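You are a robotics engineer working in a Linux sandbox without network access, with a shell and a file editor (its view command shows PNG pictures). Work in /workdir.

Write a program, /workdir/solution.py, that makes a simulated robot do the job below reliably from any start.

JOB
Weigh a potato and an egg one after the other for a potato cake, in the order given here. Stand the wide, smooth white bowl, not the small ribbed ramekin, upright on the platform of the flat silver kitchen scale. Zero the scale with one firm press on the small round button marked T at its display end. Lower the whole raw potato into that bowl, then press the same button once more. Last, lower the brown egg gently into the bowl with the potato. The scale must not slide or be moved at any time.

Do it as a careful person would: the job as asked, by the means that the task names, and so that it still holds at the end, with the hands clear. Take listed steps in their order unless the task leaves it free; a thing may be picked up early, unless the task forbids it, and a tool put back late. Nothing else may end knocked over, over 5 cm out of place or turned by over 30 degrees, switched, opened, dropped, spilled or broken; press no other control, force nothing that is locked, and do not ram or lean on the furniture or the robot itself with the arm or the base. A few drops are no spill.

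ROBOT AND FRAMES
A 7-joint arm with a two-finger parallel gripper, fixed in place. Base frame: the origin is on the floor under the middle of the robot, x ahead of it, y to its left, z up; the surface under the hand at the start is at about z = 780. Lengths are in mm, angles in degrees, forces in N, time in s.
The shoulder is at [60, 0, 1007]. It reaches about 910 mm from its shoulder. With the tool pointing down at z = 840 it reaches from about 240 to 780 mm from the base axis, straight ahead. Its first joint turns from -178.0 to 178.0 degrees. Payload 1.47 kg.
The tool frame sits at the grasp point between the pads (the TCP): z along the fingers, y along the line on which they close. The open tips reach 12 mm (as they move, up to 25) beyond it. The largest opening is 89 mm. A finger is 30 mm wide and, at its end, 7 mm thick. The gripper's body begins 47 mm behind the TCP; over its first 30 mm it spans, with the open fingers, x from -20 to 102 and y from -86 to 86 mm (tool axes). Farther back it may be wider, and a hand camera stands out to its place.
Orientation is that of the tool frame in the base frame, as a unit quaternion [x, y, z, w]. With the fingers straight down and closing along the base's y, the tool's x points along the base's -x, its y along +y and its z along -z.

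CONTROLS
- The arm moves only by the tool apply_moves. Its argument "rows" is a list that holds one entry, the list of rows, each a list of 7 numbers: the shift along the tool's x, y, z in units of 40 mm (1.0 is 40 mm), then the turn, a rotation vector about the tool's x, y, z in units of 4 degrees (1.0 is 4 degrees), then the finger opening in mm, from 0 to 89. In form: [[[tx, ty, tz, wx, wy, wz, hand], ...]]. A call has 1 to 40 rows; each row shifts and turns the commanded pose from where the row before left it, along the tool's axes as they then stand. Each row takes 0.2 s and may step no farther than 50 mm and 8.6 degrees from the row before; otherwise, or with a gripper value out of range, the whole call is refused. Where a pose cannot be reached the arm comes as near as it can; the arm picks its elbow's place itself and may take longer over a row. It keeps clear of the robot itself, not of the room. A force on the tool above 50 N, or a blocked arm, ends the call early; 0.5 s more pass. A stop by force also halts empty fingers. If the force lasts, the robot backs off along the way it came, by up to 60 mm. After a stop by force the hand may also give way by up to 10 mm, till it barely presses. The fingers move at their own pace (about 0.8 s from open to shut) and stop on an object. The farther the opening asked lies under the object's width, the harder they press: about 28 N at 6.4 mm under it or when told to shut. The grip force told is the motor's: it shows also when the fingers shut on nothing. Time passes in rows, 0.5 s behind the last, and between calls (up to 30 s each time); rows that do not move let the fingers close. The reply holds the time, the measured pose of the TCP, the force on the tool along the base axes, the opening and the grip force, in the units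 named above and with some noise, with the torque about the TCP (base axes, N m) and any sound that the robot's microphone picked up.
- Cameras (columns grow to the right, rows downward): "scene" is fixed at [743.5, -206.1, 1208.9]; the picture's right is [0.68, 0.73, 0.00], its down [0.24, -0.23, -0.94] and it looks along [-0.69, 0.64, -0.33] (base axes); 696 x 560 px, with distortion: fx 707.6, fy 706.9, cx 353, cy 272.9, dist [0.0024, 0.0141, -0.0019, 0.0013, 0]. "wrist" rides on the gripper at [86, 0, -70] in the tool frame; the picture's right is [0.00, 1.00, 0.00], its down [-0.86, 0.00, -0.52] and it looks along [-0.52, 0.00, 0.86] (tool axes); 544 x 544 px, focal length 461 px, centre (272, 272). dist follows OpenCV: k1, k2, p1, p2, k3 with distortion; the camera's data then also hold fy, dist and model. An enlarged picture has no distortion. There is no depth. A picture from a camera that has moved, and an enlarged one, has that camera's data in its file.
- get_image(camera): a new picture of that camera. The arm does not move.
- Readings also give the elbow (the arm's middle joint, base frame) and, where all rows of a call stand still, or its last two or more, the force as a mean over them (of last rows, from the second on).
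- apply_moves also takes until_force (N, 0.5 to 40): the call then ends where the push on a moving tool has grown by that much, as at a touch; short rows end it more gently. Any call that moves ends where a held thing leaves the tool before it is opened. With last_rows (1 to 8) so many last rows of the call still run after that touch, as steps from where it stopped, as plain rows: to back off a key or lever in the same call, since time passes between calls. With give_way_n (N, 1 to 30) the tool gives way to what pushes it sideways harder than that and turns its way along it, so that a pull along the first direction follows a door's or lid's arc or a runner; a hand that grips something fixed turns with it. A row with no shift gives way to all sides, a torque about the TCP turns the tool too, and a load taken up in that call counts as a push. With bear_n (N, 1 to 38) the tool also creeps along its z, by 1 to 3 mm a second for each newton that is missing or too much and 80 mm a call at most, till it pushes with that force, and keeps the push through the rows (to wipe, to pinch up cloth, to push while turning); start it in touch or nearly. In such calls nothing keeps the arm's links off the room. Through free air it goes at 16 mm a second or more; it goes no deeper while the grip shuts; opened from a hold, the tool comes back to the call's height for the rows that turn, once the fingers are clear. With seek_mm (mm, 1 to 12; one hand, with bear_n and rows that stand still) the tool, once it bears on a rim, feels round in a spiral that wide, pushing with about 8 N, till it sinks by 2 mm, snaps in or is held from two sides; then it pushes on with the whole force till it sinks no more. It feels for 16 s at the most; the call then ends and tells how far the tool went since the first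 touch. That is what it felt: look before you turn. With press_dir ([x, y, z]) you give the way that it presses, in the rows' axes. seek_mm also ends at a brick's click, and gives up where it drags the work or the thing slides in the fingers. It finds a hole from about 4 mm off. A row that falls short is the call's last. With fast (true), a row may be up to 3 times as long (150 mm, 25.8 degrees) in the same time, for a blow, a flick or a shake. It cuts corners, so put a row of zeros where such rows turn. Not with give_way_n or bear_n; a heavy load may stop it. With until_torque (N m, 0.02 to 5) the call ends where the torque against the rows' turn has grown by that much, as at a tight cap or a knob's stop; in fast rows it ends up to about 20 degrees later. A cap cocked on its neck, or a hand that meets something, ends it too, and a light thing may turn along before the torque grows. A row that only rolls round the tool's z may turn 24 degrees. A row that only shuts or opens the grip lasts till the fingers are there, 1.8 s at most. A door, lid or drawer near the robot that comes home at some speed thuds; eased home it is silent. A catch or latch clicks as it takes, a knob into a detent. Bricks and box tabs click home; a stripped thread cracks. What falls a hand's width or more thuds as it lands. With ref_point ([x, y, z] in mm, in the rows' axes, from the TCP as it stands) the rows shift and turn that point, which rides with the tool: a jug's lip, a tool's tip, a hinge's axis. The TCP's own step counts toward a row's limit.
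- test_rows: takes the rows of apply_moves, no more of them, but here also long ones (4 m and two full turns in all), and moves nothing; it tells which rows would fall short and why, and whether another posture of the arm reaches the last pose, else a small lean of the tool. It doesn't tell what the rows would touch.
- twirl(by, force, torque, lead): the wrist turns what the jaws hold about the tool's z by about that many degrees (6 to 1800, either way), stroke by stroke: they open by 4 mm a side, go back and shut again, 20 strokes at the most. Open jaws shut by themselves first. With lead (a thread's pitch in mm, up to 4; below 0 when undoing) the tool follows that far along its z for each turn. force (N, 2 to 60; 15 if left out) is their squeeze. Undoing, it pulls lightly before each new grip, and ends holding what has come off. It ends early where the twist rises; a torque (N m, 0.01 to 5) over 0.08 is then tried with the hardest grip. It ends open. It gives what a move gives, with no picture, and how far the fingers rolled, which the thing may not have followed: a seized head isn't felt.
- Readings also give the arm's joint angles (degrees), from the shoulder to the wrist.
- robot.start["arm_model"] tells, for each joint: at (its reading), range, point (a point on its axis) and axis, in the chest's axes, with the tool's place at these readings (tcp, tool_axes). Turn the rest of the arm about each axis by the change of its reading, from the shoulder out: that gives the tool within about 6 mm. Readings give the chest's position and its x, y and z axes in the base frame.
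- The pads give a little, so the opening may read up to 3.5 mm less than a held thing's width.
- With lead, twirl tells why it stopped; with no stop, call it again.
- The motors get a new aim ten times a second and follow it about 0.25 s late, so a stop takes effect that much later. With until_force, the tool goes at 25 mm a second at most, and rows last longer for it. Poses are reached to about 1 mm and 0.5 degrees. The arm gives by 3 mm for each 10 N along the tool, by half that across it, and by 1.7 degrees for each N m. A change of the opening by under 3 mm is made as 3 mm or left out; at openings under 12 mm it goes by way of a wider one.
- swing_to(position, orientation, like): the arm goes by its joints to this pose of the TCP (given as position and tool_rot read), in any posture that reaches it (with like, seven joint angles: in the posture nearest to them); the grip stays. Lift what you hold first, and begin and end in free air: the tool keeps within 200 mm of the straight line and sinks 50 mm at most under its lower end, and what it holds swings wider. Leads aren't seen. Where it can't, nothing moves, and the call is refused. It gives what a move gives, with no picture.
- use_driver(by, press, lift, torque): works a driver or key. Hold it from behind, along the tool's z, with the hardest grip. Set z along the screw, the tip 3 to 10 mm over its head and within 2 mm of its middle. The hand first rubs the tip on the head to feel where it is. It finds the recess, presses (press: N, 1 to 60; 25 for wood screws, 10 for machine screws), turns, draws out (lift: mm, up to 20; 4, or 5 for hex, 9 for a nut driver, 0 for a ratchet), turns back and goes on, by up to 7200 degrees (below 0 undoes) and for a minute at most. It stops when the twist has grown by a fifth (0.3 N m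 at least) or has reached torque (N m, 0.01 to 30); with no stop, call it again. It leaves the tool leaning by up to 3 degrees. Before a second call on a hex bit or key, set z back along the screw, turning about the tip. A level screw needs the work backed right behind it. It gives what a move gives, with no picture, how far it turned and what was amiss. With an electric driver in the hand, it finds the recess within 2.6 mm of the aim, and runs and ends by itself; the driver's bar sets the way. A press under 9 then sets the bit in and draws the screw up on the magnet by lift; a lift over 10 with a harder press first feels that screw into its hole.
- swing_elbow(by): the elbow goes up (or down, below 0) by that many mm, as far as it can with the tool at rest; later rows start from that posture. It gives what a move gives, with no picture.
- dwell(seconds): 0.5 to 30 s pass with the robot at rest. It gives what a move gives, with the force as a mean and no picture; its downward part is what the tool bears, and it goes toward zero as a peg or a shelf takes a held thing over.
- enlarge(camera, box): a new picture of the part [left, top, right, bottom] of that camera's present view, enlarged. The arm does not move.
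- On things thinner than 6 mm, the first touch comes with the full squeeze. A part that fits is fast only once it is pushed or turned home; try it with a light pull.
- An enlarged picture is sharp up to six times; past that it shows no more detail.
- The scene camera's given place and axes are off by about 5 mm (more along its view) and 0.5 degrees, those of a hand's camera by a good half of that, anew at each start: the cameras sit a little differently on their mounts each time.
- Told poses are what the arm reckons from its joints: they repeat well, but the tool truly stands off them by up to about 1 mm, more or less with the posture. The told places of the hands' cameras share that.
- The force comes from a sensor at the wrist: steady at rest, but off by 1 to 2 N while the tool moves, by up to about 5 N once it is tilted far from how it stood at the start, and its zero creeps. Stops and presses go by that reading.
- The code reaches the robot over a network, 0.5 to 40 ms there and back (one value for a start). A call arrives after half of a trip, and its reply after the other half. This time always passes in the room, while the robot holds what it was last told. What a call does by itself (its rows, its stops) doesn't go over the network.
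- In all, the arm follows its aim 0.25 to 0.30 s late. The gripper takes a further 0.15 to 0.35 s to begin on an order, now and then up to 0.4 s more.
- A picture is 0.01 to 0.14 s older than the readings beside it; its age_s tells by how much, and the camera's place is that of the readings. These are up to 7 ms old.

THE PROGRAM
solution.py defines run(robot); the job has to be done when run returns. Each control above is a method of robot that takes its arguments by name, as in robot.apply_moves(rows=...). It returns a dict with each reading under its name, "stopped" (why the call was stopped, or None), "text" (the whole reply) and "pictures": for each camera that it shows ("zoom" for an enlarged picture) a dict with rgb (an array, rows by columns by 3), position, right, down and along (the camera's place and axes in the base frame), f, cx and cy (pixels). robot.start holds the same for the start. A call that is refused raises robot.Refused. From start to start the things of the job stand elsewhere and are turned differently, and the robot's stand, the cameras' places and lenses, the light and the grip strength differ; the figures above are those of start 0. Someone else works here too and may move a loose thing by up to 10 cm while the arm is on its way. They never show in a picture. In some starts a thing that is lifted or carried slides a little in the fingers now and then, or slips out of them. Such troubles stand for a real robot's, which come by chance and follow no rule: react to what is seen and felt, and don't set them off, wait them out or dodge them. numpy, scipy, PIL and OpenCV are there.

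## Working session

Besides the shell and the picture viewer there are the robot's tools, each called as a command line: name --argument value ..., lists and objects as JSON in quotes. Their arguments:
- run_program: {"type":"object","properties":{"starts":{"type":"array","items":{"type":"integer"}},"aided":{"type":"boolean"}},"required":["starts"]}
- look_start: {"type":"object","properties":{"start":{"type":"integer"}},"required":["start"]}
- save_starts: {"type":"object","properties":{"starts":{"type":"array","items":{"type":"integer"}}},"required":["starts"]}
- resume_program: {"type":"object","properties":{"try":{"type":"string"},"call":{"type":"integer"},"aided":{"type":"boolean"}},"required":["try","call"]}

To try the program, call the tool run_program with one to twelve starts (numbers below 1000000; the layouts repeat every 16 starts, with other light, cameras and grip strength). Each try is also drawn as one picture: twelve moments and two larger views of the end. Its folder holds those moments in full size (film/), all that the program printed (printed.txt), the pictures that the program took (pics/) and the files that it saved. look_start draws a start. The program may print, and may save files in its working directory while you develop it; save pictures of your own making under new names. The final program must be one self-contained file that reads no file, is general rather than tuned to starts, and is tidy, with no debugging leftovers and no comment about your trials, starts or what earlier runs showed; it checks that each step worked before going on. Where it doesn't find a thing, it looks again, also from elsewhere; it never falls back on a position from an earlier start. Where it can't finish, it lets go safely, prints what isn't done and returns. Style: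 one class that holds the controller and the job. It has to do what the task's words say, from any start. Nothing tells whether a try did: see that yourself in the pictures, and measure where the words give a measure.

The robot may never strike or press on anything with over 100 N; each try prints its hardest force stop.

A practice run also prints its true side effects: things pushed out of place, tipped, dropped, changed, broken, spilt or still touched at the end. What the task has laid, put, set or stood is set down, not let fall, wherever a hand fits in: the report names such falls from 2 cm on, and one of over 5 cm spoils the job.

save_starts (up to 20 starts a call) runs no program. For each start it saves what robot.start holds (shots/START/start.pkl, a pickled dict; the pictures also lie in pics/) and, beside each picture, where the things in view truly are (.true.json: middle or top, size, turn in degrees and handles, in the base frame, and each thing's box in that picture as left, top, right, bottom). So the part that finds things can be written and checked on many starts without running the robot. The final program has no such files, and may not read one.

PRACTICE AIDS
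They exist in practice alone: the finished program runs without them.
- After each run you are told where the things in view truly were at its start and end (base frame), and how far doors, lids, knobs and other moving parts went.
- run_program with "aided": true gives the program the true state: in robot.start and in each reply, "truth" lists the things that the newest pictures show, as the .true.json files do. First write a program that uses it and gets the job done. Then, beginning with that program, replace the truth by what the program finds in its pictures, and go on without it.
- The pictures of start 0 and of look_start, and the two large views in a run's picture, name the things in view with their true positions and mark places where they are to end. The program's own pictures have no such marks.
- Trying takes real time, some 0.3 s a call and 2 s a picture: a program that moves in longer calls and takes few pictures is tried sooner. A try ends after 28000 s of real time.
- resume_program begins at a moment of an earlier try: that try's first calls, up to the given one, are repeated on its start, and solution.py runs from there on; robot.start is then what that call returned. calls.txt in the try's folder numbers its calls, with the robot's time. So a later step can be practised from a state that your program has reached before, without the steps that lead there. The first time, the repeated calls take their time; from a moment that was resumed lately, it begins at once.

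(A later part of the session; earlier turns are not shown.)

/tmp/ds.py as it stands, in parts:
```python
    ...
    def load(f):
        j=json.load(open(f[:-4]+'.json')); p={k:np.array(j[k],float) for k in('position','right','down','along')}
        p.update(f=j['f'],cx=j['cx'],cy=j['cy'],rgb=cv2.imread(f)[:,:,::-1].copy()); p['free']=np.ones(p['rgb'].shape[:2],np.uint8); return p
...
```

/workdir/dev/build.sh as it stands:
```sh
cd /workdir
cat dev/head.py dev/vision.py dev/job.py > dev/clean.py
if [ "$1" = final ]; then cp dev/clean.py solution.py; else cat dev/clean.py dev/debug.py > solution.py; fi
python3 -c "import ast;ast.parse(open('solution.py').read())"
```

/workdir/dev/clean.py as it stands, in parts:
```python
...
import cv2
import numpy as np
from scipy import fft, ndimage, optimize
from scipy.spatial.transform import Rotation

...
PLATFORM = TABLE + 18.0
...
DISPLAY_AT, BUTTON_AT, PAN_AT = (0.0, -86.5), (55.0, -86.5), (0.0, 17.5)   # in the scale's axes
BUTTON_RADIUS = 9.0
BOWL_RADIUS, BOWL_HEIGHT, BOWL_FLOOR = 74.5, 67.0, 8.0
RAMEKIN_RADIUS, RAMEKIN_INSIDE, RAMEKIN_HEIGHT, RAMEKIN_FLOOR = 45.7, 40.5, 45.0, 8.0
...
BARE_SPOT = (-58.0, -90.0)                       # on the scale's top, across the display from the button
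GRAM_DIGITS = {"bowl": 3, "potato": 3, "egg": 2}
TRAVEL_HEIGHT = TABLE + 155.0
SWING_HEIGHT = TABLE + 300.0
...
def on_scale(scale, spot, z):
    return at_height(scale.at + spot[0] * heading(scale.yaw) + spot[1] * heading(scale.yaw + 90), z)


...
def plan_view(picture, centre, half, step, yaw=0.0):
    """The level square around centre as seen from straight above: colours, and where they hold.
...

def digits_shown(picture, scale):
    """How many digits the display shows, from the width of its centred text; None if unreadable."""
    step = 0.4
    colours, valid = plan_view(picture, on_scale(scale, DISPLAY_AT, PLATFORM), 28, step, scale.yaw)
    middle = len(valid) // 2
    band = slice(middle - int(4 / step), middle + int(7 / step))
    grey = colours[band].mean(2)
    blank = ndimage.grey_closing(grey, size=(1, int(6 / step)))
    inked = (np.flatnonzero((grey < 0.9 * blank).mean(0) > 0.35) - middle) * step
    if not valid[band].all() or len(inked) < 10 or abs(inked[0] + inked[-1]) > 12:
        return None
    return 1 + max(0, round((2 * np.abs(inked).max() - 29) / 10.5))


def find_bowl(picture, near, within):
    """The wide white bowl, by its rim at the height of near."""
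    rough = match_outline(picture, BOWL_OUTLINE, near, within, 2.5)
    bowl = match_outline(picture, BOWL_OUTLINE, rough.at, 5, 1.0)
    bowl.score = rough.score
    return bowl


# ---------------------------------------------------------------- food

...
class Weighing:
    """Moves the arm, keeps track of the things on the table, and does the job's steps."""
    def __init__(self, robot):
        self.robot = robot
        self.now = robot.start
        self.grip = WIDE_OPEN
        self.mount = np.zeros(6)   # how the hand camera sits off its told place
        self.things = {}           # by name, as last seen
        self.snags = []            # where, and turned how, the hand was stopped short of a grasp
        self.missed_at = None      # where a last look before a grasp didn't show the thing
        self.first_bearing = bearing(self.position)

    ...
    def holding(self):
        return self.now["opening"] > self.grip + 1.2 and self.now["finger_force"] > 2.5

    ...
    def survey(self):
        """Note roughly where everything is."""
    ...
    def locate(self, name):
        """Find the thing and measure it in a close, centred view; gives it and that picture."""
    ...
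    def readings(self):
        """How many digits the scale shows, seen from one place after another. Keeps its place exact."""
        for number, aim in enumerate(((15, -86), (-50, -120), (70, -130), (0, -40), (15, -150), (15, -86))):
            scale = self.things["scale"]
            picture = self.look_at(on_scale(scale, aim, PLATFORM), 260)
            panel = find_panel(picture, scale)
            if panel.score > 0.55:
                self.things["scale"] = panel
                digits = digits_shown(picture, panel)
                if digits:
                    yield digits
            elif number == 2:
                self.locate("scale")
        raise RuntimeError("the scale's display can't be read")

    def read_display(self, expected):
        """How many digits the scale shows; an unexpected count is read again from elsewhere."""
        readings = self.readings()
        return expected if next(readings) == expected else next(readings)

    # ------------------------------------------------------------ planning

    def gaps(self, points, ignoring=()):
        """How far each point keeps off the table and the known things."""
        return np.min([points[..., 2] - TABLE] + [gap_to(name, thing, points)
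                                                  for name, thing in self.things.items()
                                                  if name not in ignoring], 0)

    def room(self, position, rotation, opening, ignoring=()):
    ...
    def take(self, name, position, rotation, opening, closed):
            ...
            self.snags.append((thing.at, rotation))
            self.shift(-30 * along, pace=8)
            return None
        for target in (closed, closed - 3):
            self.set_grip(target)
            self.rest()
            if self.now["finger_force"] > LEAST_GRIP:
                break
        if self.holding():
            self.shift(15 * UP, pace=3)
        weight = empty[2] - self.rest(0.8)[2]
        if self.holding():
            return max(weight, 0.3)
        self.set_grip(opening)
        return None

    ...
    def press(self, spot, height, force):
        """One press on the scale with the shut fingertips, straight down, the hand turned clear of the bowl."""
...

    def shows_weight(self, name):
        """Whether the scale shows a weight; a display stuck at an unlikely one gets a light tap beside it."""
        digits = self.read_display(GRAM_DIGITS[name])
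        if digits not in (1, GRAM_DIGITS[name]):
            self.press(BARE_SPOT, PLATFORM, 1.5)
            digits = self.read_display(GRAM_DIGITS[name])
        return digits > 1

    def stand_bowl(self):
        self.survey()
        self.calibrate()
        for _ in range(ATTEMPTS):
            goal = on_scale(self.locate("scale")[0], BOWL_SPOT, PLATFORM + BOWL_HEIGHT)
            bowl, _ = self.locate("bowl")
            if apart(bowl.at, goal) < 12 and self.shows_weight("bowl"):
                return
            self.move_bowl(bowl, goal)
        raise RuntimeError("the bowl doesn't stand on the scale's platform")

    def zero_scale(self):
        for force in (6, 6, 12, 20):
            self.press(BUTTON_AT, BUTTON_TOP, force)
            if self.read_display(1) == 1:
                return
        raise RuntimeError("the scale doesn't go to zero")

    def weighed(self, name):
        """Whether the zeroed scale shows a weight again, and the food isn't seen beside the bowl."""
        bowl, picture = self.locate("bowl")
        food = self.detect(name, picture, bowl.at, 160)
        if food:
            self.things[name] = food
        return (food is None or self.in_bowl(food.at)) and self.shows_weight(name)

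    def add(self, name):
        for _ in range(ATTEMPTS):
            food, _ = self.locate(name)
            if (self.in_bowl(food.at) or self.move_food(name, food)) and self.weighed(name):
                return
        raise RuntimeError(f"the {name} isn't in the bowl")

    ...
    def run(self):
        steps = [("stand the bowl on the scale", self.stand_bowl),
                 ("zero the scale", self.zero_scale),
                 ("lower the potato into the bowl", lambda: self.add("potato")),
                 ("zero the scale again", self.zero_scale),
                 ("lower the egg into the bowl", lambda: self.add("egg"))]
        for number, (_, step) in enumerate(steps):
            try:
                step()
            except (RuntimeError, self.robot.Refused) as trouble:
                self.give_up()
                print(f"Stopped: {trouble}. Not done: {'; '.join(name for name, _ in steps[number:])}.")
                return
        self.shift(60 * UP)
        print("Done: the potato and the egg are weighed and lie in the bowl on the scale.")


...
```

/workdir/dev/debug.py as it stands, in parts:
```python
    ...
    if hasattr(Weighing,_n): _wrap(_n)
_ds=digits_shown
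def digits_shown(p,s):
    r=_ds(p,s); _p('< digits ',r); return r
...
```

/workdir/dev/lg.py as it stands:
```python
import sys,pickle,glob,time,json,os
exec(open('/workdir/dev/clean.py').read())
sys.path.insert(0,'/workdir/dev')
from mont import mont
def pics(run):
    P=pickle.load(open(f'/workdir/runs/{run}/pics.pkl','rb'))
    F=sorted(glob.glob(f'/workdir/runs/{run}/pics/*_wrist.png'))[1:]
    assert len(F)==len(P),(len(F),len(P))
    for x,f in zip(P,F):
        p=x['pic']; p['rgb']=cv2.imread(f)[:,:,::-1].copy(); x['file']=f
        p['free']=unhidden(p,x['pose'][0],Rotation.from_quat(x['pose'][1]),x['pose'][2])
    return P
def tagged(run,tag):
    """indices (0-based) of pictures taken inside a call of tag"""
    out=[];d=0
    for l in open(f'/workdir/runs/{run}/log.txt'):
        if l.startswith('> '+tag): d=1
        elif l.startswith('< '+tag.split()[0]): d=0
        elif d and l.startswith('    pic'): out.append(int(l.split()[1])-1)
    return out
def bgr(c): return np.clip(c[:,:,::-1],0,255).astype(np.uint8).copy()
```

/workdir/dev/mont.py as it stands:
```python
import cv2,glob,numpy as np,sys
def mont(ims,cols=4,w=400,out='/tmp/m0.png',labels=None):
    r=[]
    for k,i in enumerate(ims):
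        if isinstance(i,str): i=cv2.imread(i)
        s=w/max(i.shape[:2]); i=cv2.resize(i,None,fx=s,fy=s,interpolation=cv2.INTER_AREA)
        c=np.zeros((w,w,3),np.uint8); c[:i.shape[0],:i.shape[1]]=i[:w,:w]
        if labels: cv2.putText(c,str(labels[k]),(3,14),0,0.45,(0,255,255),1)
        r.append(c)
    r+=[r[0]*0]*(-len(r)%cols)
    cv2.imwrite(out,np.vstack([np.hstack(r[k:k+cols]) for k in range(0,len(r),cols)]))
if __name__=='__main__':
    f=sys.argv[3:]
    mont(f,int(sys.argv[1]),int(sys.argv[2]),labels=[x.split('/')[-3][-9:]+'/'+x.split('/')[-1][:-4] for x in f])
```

View /tmp/m0.png

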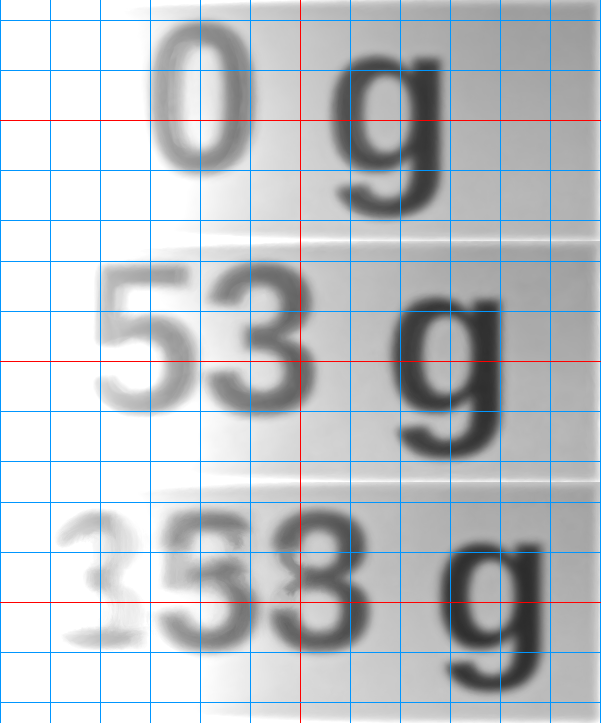

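```bash
cd /workdir; cat > /tmp/ds3.py <<'E'
exec(open('/workdir/dev/lg.py').read())
from collections import Counter
D=pickle.load(open('/tmp/disp.pkl','rb'))
step=0.4
V=[]
for n,i,p,pan in D:
    k=digits_shown(p,pan)
    if k:
        col,v=plan_view(p,on_scale(pan,DISPLAY_AT,PLATFORM),34,step,pan.yaw)
        grey=col.mean(2); ink=1-grey/ndimage.grey_closing(grey,size=(1,int(6/step)))
        V.append((n,i,k,ink[::-1].copy()))
pickle.dump(V,open('/tmp/ink.pkl','wb'))
def glyphs(font,th,w,h,blur):
    G=[]
    for d in range(10):
        s=cv2.putText(np.zeros((160,140),np.uint8),str(d),(30,120),font,4,255,th)
        z=cv2.putText(np.zeros((160,140),np.uint8),'0',(30,120),font,4,255,th)
        x,y,ww,hh=cv2.boundingRect(z)
        g=cv2.resize(s[y:y+hh,x:x+ww].astype(np.float32),(round(w/step),round(h/step)),interpolation=cv2.INTER_AREA)
        G.append(cv2.GaussianBlur(np.pad(g,1),(0,0),blur))
    return G
def read(ink,k,G):
    m=len(ink)//2; t='';mg=9
    for j in range(k):
        c=m+round((-9.6+(j-(k-1)/2)*11.1)/step)
        cell=ink[m-round(12/step):m+round(7.5/step),c-round(7.5/step):c+round(7.5/step)+1]
        s=[cv2.matchTemplate(cell,g,cv2.TM_CCOEFF_NORMED).max() for g in G]
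        t+=str(int(np.argmax(s))); mg=min(mg,np.diff(np.sort(s))[-1])
    return t,mg
for font in (0,2):
  for th in (14,18,22):
    for w,h in ((10,14.6),(9.4,14.6)):
        G=glyphs(font,th,w,h,1.0); R=[read(v[3],v[2],G) for v in V]
        print(font,th,w,h,Counter(r[0] for r in R).most_common(14),round(float(np.median([r[1] for r in R])),3))
E
python3 /tmp/ds3.py
```

```text
0 14 10 14.6 [('0', 76), ('168', 31), ('51', 23), ('58', 14), ('141', 7), ('158', 7), ('111', 6), ('888', 5), ('444', 4), ('181', 4), ('169', 4), ('144', 3), ('1', 3), ('208', 2)] 0.033
0 14 9.4 14.6 [('0', 68), ('51', 29), ('168', 22), ('158', 16), ('111', 12), ('1', 12), ('888', 9), ('181', 7), ('58', 7), ('169', 4), ('141', 3), ('844', 3), ('208', 2), ('54', 2)] 0.023
0 18 10 14.6 [('0', 75), ('158', 38), ('888', 20), ('51', 18), ('53', 16), ('181', 9), ('1', 5), ('58', 4), ('188', 3), ('169', 3), ('208', 2), ('881', 2), ('256', 2), ('388', 1)] 0.034
0 18 9.4 14.6 [('0', 57), ('158', 38), ('51', 27), ('1', 23), ('888', 15), ('181', 10), ('53', 10), ('111', 7), ('188', 3), ('881', 3), ('169', 3), ('208', 2), ('256', 2), ('848', 1)] 0.039
0 22 10 14.6 [('0', 62), ('158', 38), ('53', 22), ('333', 19), ('1', 18), ('51', 15), ('331', 6), ('131', 4), ('338', 3), ('169', 3), ('208', 2), ('388', 2), ('133', 2), ('256', 2)] 0.05
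0 22 9.4 14.6 [('1', 41), ('0', 39), ('158', 37), ('51', 20), ('131', 12), ('53', 12), ('333', 8), ('331', 6), ('111', 4), ('11', 4), ('169', 3), ('31', 2), ('888', 2), ('133', 2)] 0.044
2 14 10 14.6 [('0', 71), ('158', 38), ('888', 26), ('51', 16), ('58', 15), ('1', 9), ('53', 6), ('181', 6), ('188', 4), ('169', 3), ('208', 2), ('988', 2), ('54', 2), ('256', 2)] 0.031
2 14 9.4 14.6 [('0', 51), ('158', 37), ('1', 29), ('51', 24), ('888', 19), ('181', 11), ('58', 8), ('53', 5), ('111', 4), ('881', 3), ('169', 3), ('208', 2), ('54', 2), ('256', 2)] 0.042
2 18 10 14.6 [('0', 62), ('158', 38), ('53', 26), ('1', 18), ('888', 13), ('51', 13), ('388', 8), ('331', 4), ('131', 3), ('169', 3), ('881', 2), ('208', 2), ('111', 2), ('188', 2)] 0.057
2 18 9.4 14.6 [('1', 41), ('0', 39), ('158', 35), ('51', 20), ('53', 15), ('888', 11), ('131', 8), ('181', 5), ('111', 5), ('11', 4), ('151', 3), ('338', 3), ('388', 3), ('169', 3)] 0.046
2 22 10 14.6 [('0', 52), ('158', 36), ('1', 28), ('333', 24), ('53', 22), ('51', 11), ('331', 8), ('131', 6), ('11', 4), ('169', 3), ('151', 2), ('256', 2), ('201', 1), ('208', 1)] 0.043
2 22 9.4 14.6 [('1', 50), ('158', 33), ('0', 30), ('11', 17), ('51', 13), ('131', 13), ('333', 12), ('331', 10), ('53', 8), ('151', 5), ('111', 5), ('160', 3), ('256', 2), ('201', 1)] 0.041
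```

```bash
cd /workdir; cat > /tmp/ds4.py <<'E'
import pickle,numpy as np,cv2
from collections import Counter
from PIL import Image,ImageDraw,ImageFont
V=pickle.load(open('/tmp/ink.pkl','rb')); step=0.4
def glyphs(th,w,h,blur,pad):
    f=ImageFont.load_default(140); G=[]
    for d in '0123456789':
        im=Image.new('L',(160,160)); ImageDraw.Draw(im).text((80,130),d,255,f,'ms',stroke_width=th); G.append(np.array(im))
    x,y,ww,hh=cv2.boundingRect(G[0])
    return [cv2.GaussianBlur(np.pad(cv2.resize(g[y:y+hh,x:x+ww].astype(np.float32),(round(w/step),round(h/step)),interpolation=cv2.INTER_AREA),pad),(0,0),blur) for g in G]
def read(ink,k,G):
    m=len(ink)//2; t='';mg=9
    for j in range(k):
        c=m+round((-9.6+(j-(k-1)/2)*11.1)/step)
        cell=ink[m-round(11.5/step):m+round(7/step),c-round(7/step):c+round(7/step)+1]
        s=[cv2.matchTemplate(cell,g,cv2.TM_CCOEFF_NORMED).max() for g in G]
        t+=str(int(np.argmax(s))); mg=min(mg,np.diff(np.sort(s))[-1])
    return t,mg
for th in (3,5,7):
    for w,h in ((10.4,14.8),(10,14.4)):
      for pad in (0,1):
        G=glyphs(th,w,h,1.0,pad); R=[read(v[3],v[2],G) for v in V]
        print(th,w,h,pad,Counter(r[0] for r in R).most_common(14),round(float(np.median([r[1] for r in R])),3))
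cv2.imwrite('/tmp/m0.png',cv2.resize(np.hstack(glyphs(5,10.4,14.8,1,1)),None,fx=3,fy=3))
E
python3 /tmp/ds4.py
```

```text
3 10.4 14.8 0 [('0', 78), ('53', 40), ('158', 38), ('333', 35), ('133', 4), ('169', 3), ('208', 2), ('143', 2), ('1', 2), ('256', 2), ('159', 1), ('733', 1), ('365', 1)] 0.107
3 10.4 14.8 1 [('0', 78), ('333', 39), ('158', 38), ('53', 38), ('169', 3), ('208', 2), ('143', 2), ('33', 2), ('1', 2), ('256', 2), ('159', 1), ('133', 1), ('365', 1)] 0.099
3 10 14.4 0 [('0', 78), ('158', 38), ('53', 38), ('333', 37), ('169', 3), ('133', 2), ('208', 2), ('1', 2), ('256', 2), ('159', 1), ('113', 1), ('143', 1), ('33', 1), ('733', 1)] 0.115
3 10 14.4 1 [('0', 78), ('53', 39), ('333', 38), ('158', 38), ('169', 3), ('208', 2), ('1', 2), ('256', 2), ('159', 1), ('113', 1), ('143', 1), ('33', 1), ('733', 1), ('133', 1)] 0.111
5 10.4 14.8 0 [('0', 78), ('158', 38), ('53', 38), ('333', 34), ('133', 5), ('169', 3), ('208', 2), ('1', 2), ('256', 2), ('159', 1), ('113', 1), ('143', 1), ('33', 1), ('733', 1)] 0.106
5 10.4 14.8 1 [('0', 79), ('333', 39), ('158', 38), ('53', 38), ('169', 3), ('208', 2), ('33', 2), ('256', 2), ('159', 1), ('113', 1), ('143', 1), ('1', 1), ('133', 1), ('365', 1)] 0.102
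5 10 14.4 0 [('0', 78), ('158', 38), ('333', 34), ('53', 33), ('133', 5), ('13', 4), ('169', 3), ('208', 2), ('113', 2), ('1', 2), ('256', 2), ('51', 1), ('159', 1), ('11', 1)] 0.099
5 10 14.4 1 [('0', 78), ('333', 38), ('158', 38), ('53', 37), ('169', 3), ('208', 2), ('1', 2), ('33', 2), ('256', 2), ('159', 1), ('113', 1), ('143', 1), ('733', 1), ('13', 1)] 0.102
7 10.4 14.8 0 [('0', 78), ('158', 37), ('53', 32), ('333', 32), ('133', 7), ('13', 5), ('159', 3), ('208', 2), ('113', 2), ('1', 2), ('51', 1), ('11', 1), ('153', 1), ('33', 1)] 0.076
7 10.4 14.8 1 [('0', 79), ('333', 38), ('158', 37), ('53', 34), ('33', 5), ('208', 2), ('159', 2), ('133', 2), ('169', 2), ('51', 1), ('113', 1), ('143', 1), ('1', 1), ('153', 1)] 0.092
7 10 14.4 0 [('0', 78), ('158', 37), ('333', 31), ('53', 16), ('11', 12), ('133', 8), ('51', 6), ('13', 4), ('159', 4), ('01', 2), ('208', 2), ('113', 2), ('1', 2), ('153', 1)] 0.063
7 10 14.4 1 [('0', 78), ('158', 37), ('333', 36), ('53', 23), ('11', 6), ('13', 4), ('03', 3), ('159', 3), ('133', 3), ('33', 2), ('208', 2), ('51', 2), ('113', 2), ('1', 2)] 0.064[ WARN:0@13.623] global loadsave.cpp:1063 imwrite_ Unsupported depth image for selected encoder is fallbacked to CV_8U.
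```

```bash
cd /workdir; cat >> /tmp/ds4.py <<'E'
G=glyphs(3,10.4,14.8,1.0,1); ims=[]
for v in V:
    t,mg=read(v[3],v[2],G)
    if t not in('0','53','158','333'):
        im=cv2.cvtColor((255-np.clip(v[3][50:120]*500,0,255)).astype(np.uint8),cv2.COLOR_GRAY2BGR); cv2.putText(im,f'{v[0]} #{v[1]} -> {t}',(2,9),0,0.38,(0,0,255),1); ims.append(im)
ims+=[ims[0]*0]*(-len(ims)%5)
cv2.imwrite('/tmp/m0.png',cv2.resize(np.vstack([np.hstack(ims[i:i+5]) for i in range(0,len(ims),5)]),None,fx=1.4,fy=1.4))
E
python3 /tmp/ds4.py >/dev/null 2>&1
```

```text
(no output)
```

View /tmp/m0.png

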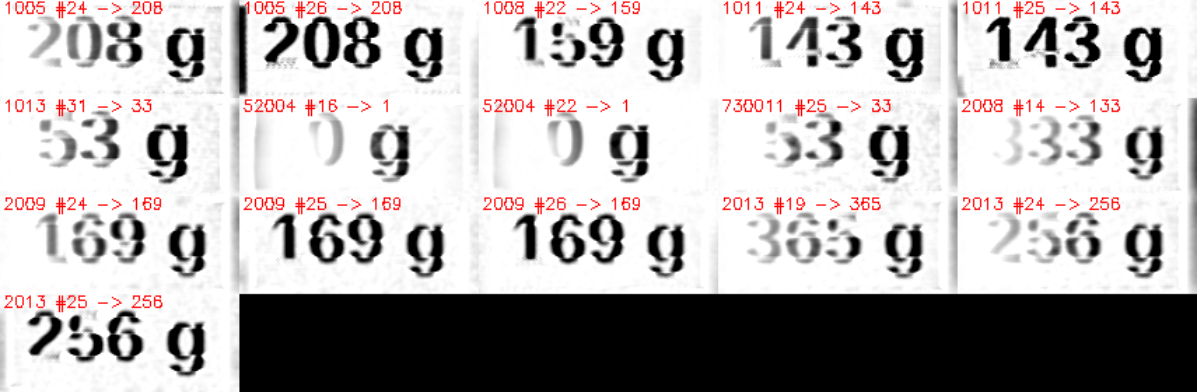

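```bash
cd /workdir; python3 - <<'E'
import glob,re,numpy as np
W={}
for f in glob.glob('runs/0*/log.txt'):
    n=None
    for l in open(f):
        if l.startswith('> take'): n=l.split()[2].strip('(,')
        elif l.startswith('< take') and 'None' not in l:
            try: W.setdefault(n,[]).append(float(l.split()[2])*102)
            except ValueError: pass
for n,t in(('bowl',333),('potato',158),('egg',53)):
    e=np.array(W[n])-t; print(n,len(e),np.round(np.percentile(e,[0,2,10,50,90,98,100])))
E
cat > /tmp/ds5.py <<'E'
exec(open('/workdir/dev/lg.py').read())
from collections import Counter
from PIL import Image,ImageDraw,ImageFont
D=pickle.load(open('/tmp/disp.pkl','rb')); step=0.4
def glyphs(th,w,h,blur,pad):
    f=ImageFont.load_default(140); G=[]
    for d in '0123456789':
        im=Image.new('L',(160,160)); ImageDraw.Draw(im).text((80,130),d,255,f,'ms',stroke_width=th); G.append(np.array(im))
    x,y,ww,hh=cv2.boundingRect(G[0]); print(x,y,ww,hh,end=' ')
    return [cv2.GaussianBlur(np.pad(cv2.resize(g[y:y+hh,x:x+ww].astype(np.float32),(round(w/step),round(h/step)),interpolation=cv2.INTER_AREA),pad),(0,0),blur) for g in G]
def read(ink,k,G):
    m=len(ink)//2; t='';mg=9
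    for j in range(k):
        c=m+round((-9.6+(j-(k-1)/2)*11.1)/step)
        cell=ink[m-round(11.5/step):m+round(7/step),c-round(7/step):c+round(7/step)+1]
        s=[cv2.matchTemplate(cell,g,cv2.TM_CCOEFF_NORMED).max() for g in G]
        t+=str(int(np.argmax(s))); mg=min(mg,np.diff(np.sort(s))[-1])
    return t,mg
V=[]
for n,i,p,pan in D:
    k=digits_shown(p,pan)
    if k: V.append((k,plan_view(p,on_scale(pan,DISPLAY_AT,PLATFORM),34,step,pan.yaw)[0].mean(2)[::-1].copy()))
for sz in (11,15):
  for pw in (1,0.6):
    I=[np.float32(np.clip(1-g/ndimage.grey_closing(g,size=sz),0,1)**pw) for k,g in V]
    for th in (2,3,4):
        G=glyphs(th,10.4,14.8,1.0,1); R=[read(i,v[0],G) for i,v in zip(I,V)]
        print(sz,pw,th,Counter(r[0] for r in R).most_common(),round(float(np.median([r[1] for r in R])),3))
E
python3 /tmp/ds5.py
```

```text
bowl 75 [-23. -17.  -7.  11.  37.  44.  45.]
potato 77 [-33. -28. -11.  11.  36.  48.  69.]
egg 68 [-22. -18. -10.  11.  30.  47.  73.]
43 29 74 105 11 1 2 [('0', 79), ('53', 40), ('333', 39), ('158', 38), ('169', 3), ('208', 2), ('143', 2), ('256', 2), ('159', 1), ('1', 1), ('733', 1), ('365', 1)] 0.134
42 28 76 107 11 1 3 [('0', 80), ('53', 40), ('333', 39), ('158', 38), ('169', 3), ('208', 2), ('143', 2), ('256', 2), ('159', 1), ('733', 1), ('365', 1)] 0.145
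41 27 78 109 11 1 4 [('0', 80), ('53', 40), ('333', 39), ('158', 38), ('169', 3), ('208', 2), ('143', 2), ('159', 1), ('733', 1), ('355', 1), ('256', 1), ('255', 1)] 0.144
43 29 74 105 11 0.6 2 [('0', 80), ('53', 40), ('333', 39), ('158', 38), ('169', 3), ('208', 2), ('143', 2), ('256', 2), ('159', 1), ('733', 1), ('365', 1)] 0.142
42 28 76 107 11 0.6 3 [('0', 80), ('53', 40), ('333', 39), ('158', 38), ('169', 3), ('208', 2), ('143', 2), ('256', 2), ('159', 1), ('733', 1), ('365', 1)] 0.153
41 27 78 109 11 0.6 4 [('0', 80), ('53', 40), ('333', 39), ('158', 38), ('169', 3), ('208', 2), ('143', 2), ('159', 1), ('733', 1), ('355', 1), ('256', 1), ('255', 1)] 0.153
43 29 74 105 15 1 2 [('0', 79), ('53', 40), ('333', 39), ('158', 38), ('169', 3), ('208', 2), ('143', 2), ('256', 2), ('159', 1), ('3', 1), ('733', 1), ('365', 1)] 0.134
42 28 76 107 15 1 3 [('0', 80), ('53', 40), ('333', 39), ('158', 38), ('169', 3), ('208', 2), ('143', 2), ('256', 2), ('159', 1), ('733', 1), ('365', 1)] 0.146
41 27 78 109 15 1 4 [('0', 80), ('53', 40), ('333', 39), ('158', 38), ('169', 3), ('208', 2), ('143', 2), ('159', 1), ('733', 1), ('355', 1), ('256', 1), ('255', 1)] 0.148
43 29 74 105 15 0.6 2 [('0', 80), ('53', 40), ('333', 39), ('158', 38), ('169', 3), ('208', 2), ('143', 2), ('256', 2), ('159', 1), ('733', 1), ('365', 1)] 0.142
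42 28 76 107 15 0.6 3 [('0', 80), ('53', 40), ('333', 39), ('158', 38), ('169', 3), ('208', 2), ('143', 2), ('256', 2), ('159', 1), ('733', 1), ('365', 1)] 0.156
41 27 78 109 15 0.6 4 [('0', 80), ('53', 40), ('333', 39), ('158', 38), ('169', 3), ('208', 2), ('143', 2), ('256', 2), ('159', 1), ('733', 1), ('355', 1)] 0.158
```

```bash
cd /workdir; python3 - <<'E'
def sub(path,pairs):
    s=open(path).read()
    for a,b in pairs:
        assert s.count(a)==1,(path,a,s.count(a)); s=s.replace(a,b)
    open(path,'w').write(s)
v=open('dev/vision.py').read()
old=v[v.index('def digits_shown'):v.index('def find_bowl')]
fb=v[v.index('def find_bowl'):v.index('# ---------------------------------------------------------------- food')]
new='''# ---------------------------------------------------------------- the display

def drawn_digits(step):
    """The digits 0 to 9 at the display's size, step mm to a pixel."""
    font, sheets = ImageFont.load_default(140), []
    for digit in "0123456789":
        sheet = Image.new("L", (160, 160))
        ImageDraw.Draw(sheet).text((80, 130), digit, 255, font, "ms", stroke_width=3)
        sheets.append(np.array(sheet))
    left, top, width, height = cv2.boundingRect(sheets[0])
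    size = [round(length / step) for length in DIGIT_SIZE]
    small = (cv2.resize(sheet[top:top + height, left:left + width], size, interpolation=cv2.INTER_AREA)
             for sheet in sheets)
    return [cv2.GaussianBlur(np.pad(np.float32(digit), 1), (0, 0), 1.0) for digit in small]


def grams_shown(picture, scale):
    """The number on the display, or None. The width of the centred text tells how many digits it has."""
    step = 0.4
    colours, valid = plan_view(picture, on_scale(scale, DISPLAY_AT, PLATFORM), 28, step, scale.yaw)
    grey, middle = colours.mean(2), len(valid) // 2
    band = slice(middle - int(4 / step), middle + int(7 / step))
    blank = ndimage.grey_closing(grey[band], size=(1, int(6 / step)))
    inked = (np.flatnonzero((grey[band] < 0.9 * blank).mean(0) > 0.35) - middle) * step
    if not valid[band].all() or len(inked) < 10 or abs(inked[0] + inked[-1]) > 12:
        return None
    count = 1 + int(np.clip(round((2 * np.abs(inked).max() - 29) / 10.5), 0, 2))
    ink = 1 - grey / (ndimage.grey_closing(grey, size=int(4.5 / step)) + 1)
    line = ink[middle - int(7 / step):middle + int(12 / step)][::-1]
    fits = np.array([cv2.matchTemplate(line, digit, cv2.TM_CCOEFF_NORMED).max(0) for digit in drawn_digits(step)])
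    places = (np.arange(fits.shape[1]) - fits.shape[1] / 2) * step
    centres = NUMBER_AT + DIGIT_PITCH * (np.arange(count) - (count - 1) / 2)
    return int("".join(str(fits[:, np.abs(places - centre) < 2].max(1).argmax()) for centre in centres))


'''
sub('dev/vision.py',[(old+fb,fb+new)])
sub('dev/head.py',[
("import numpy as np\n","import numpy as np\nfrom PIL import Image, ImageDraw, ImageFont\n"),
("BUTTON_RADIUS = 9.0\n","DIGIT_SIZE, DIGIT_PITCH, NUMBER_AT = (10.4, 14.8), 11.1, -9.6               # along the display\nBUTTON_RADIUS = 9.0\n"),
('GRAM_DIGITS = {"bowl": 3, "potato": 3, "egg": 2}\n','ZERO_GRAMS = 9                                   # the most that still counts as zero\nFELT_SPREAD = (-75, 45)                          # grams that a true reading may lie off the felt weight\nGRAMS_PER_NEWTON = 102\n'),
])
j=open('dev/job.py').read()
sub('dev/job.py',[
("        self.snags = []            #","        self.felt = {}             # by name, the grams that the wrist felt on lifting it\n        self.shown = {}            # by name, the grams that the scale showed for it\n        self.snags = []            #"),
('"""How many digits the scale shows, seen from one place after another. Keeps its place exact."""','"""The grams that the scale shows, seen from one place after another. Keeps its place exact."""'),
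("""                digits = digits_shown(picture, panel)
                if digits:
                    yield digits
""","""                grams = grams_shown(picture, panel)
                if grams is not None:
                    yield grams
"""),
(j[j.index("    def read_display"):j.index("    # ------------------------------------------------------------ planning")],
'''    def read_display(self, least, most):
        """The grams that the scale shows; a number outside these bounds is read again from elsewhere."""
        readings = self.readings()
        grams = next(readings)
        return grams if least <= grams <= most else next(readings)

'''),
("""        if self.holding():
            return max(weight, 0.3)
""","""        if self.holding():
            self.felt[name] = GRAMS_PER_NEWTON * weight
            return max(weight, 0.3)
"""),
(j[j.index("    def shows_weight"):j.index("    def stand_bowl")],
'''    def shows_weight(self, name):
        """Whether the scale shows a weight; a display stuck far off the felt one gets a light tap beside it."""
        least, most = np.add(self.felt[name], FELT_SPREAD) if name in self.felt else (0, np.inf)
        least = max(least, ZERO_GRAMS + 1)
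        grams = self.read_display(least, most)
        if grams > ZERO_GRAMS and not least <= grams <= most:
            self.press(BARE_SPOT, PLATFORM, 1.5)
            grams = self.read_display(least, most)
        self.shown[name] = grams
        return grams > ZERO_GRAMS

'''),
("if self.read_display(1) == 1:","if self.read_display(0, ZERO_GRAMS) <= ZERO_GRAMS:"),
('print("Done: the potato and the egg are weighed and lie in the bowl on the scale.")',
 '''print(f"Done: the potato ({self.shown['potato']} g) and the egg ({self.shown['egg']} g) lie in the bowl.")'''),
])
sub('dev/debug.py',[("_ds=digits_shown\ndef digits_shown","_ds=grams_shown\ndef grams_shown")])
E
bash dev/build.sh; awk 'length>118' dev/clean.py
cat > /tmp/ds6.py <<'E'
exec(open('/workdir/dev/lg.py').read())
from collections import Counter
D=pickle.load(open('/tmp/disp.pkl','rb')); t=time.time()
print(Counter(grams_shown(p,pan) for n,i,p,pan in D).most_common(),(time.time()-t)/len(D))
E
python3 /tmp/ds6.py
```

```text
[(0, 79), (53, 40), (333, 39), (158, 38), (None, 7), (169, 3), (208, 2), (143, 2), (256, 2), (159, 1), (1, 1), (733, 1), (365, 1)] 0.010924430908980194
```

```bash
cd /workdir; cat > dev/exp2.py <<'E'


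_gs=grams_shown
def grams_shown(p,s):
    r=_gs(p,s); print('read',r); return r
def run(robot):
    w=Weighing(robot); w.survey(); w.locate('scale'); w.felt['potato']=175
    print(w.weighed('potato'),w.shown); w.zero_scale()
E
cat dev/clean.py dev/exp2.py > solution.py
```

```text
(no output)
```

resume_program --try "025_start2013" --call 144

```text
start 2013: the program ran to its end; ended at 271 s after 39 calls; force stops 0; side effects: none; picture: runs/028_start2013/film.png
truly, at the start (base frame, mm): serving dish middle [534.0, 187.0, 814.0], turned -165.0 degrees; kitchen scale pan top [274.0, 486.0, 798.0], turned -45.0 degrees; kitchen scale tare button middle [240.0, 374.0, 799.0], slid to -0.0 (shut 0.0, open 2.0); potato middle [40.0, 553.0, 806.0], turned -143.0 degrees; egg middle [488.0, 463.0, 813.0], turned -53.0 degrees; kitchen scale middle [262.0, 474.0, 789.0], turned -45.0 degrees; teaspoon middle [226.0, 721.0, 787.0], turned -33.0 degrees; ramekin middle [474.0, 474.0, 803.0], turned -45.0 degrees
truly, at the end (base frame, mm): serving dish middle [277.0, 491.0, 832.0], turned -167.0 degrees; kitchen scale tare button middle [240.0, 374.0, 799.0], slid to -0.0 (shut 0.0, open 2.0); potato middle [268.0, 494.0, 833.0], turned -108.0 degrees; egg middle [488.0, 463.0, 813.0], turned -53.0 degrees; kitchen scale middle [262.0, 474.0, 789.0], turned -45.0 degrees; ramekin middle [474.0, 474.0, 803.0], turned -45.0 degrees; teaspoon middle [226.0, 721.0, 787.0], turned -33.0 degrees
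truly, parts that move: kitchen scale tare button slides from 0 (shut) to 2 (open) mm: -0 at the start, -0 to -0 on the way, -0 at the end
read 365
read 365
read 158
True {'potato': 158}
read 0
```

```bash
cd /workdir; bash dev/build.sh final; cp solution.py /tmp/final_v3.py; md5sum solution.py; diff /tmp/final_v2.py solution.py | grep '^>' | cut -c1-130
```

```text
a955602f4ff6a85590c4b3ea7afa6b10  solution.py
> from PIL import Image, ImageDraw, ImageFont
> DIGIT_SIZE, DIGIT_PITCH, NUMBER_AT = (10.4, 14.8), 11.1, -9.6               # along the display
> ZERO_GRAMS = 9                                   # the most that still counts as zero
> FELT_SPREAD = (-75, 45)                          # grams that a true reading may lie off the felt weight
> GRAMS_PER_NEWTON = 102
> # ---------------------------------------------------------------- the display
> 
> def drawn_digits(step):
>     """The digits 0 to 9 at the display's size, step mm to a pixel."""
>     font, sheets = ImageFont.load_default(140), []
>     for digit in "0123456789":
>         sheet = Image.new("L", (160, 160))
>         ImageDraw.Draw(sheet).text((80, 130), digit, 255, font, "ms", stroke_width=3)
>         sheets.append(np.array(sheet))
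>     left, top, width, height = cv2.boundingRect(sheets[0])
>     size = [round(length / step) for length in DIGIT_SIZE]
>     small = (cv2.resize(sheet[top:top + height, left:left + width], size, interpolation=cv2.INTER_AREA)
>              for sheet in sheets)
>     return [cv2.GaussianBlur(np.pad(np.float32(digit), 1), (0, 0), 1.0) for digit in small]
> 
> 
> def grams_shown(picture, scale):
>     """The number on the display, or None. The width of the centred text tells how many digits it has."""
>     step = 0.4
>     colours, valid = plan_view(picture, on_scale(scale, DISPLAY_AT, PLATFORM), 28, step, scale.yaw)
>     grey, middle = colours.mean(2), len(valid) // 2
>     band = slice(middle - int(4 / step), middle + int(7 / step))
>     blank = ndimage.grey_closing(grey[band], size=(1, int(6 / step)))
>     inked = (np.flatnonzero((grey[band] < 0.9 * blank).mean(0) > 0.35) - middle) * step
>     if not valid[band].all() or len(inked) < 10 or abs(inked[0] + inked[-1]) > 12:
>         return None
>     count = 1 + int(np.clip(round((2 * np.abs(inked).max() - 29) / 10.5), 0, 2))
>     ink = 1 - grey / (ndimage.grey_closing(grey, size=int(4.5 / step)) + 1)
>     line = ink[middle - int(7 / step):middle + int(12 / step)][::-1]
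>     fits = np.array([cv2.matchTemplate(line, digit, cv2.TM_CCOEFF_NORMED).max(0) for digit in drawn_digits(step)])
>     places = (np.arange(fits.shape[1]) - fits.shape[1] / 2) * step
>     centres = NUMBER_AT + DIGIT_PITCH * (np.arange(count) - (count - 1) / 2)
>     return int("".join(str(fits[:, np.abs(places - centre) < 2].max(1).argmax()) for centre in centres))
> 
> 
>         self.felt = {}             # by name, the grams that the wrist felt on lifting it
>         self.shown = {}            # by name, the grams that the scale showed for it
>         """The grams that the scale shows, seen from one place after another. Keeps its place exact."""
>                 grams = grams_shown(picture, panel)
>                 if grams is not None:
>                     yield grams
>     def read_display(self, least, most):
>         """The grams that the scale shows; a number outside these bounds is read again from elsewhere."""
>         grams = next(readings)
>         return grams if least <= grams <= most else next(readings)
>             self.felt[name] = GRAMS_PER_NEWTON * weight
>         """Whether the scale shows a weight; a display stuck far off the felt one gets a light tap beside it."""
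>         least, most = np.add(self.felt[name], FELT_SPREAD) if name in self.felt else (0, np.inf)
>         least = max(least, ZERO_GRAMS + 1)
>         grams = self.read_display(least, most)
>         if grams > ZERO_GRAMS and not least <= grams <= most:
>             grams = self.read_display(least, most)
>         self.shown[name] = grams
>         return grams > ZERO_GRAMS
>             if self.read_display(0, ZERO_GRAMS) <= ZERO_GRAMS:
>         print(f"Done: the potato ({self.shown['potato']} g) and the egg ({self.shown['egg']} g) lie in the bowl.")
```

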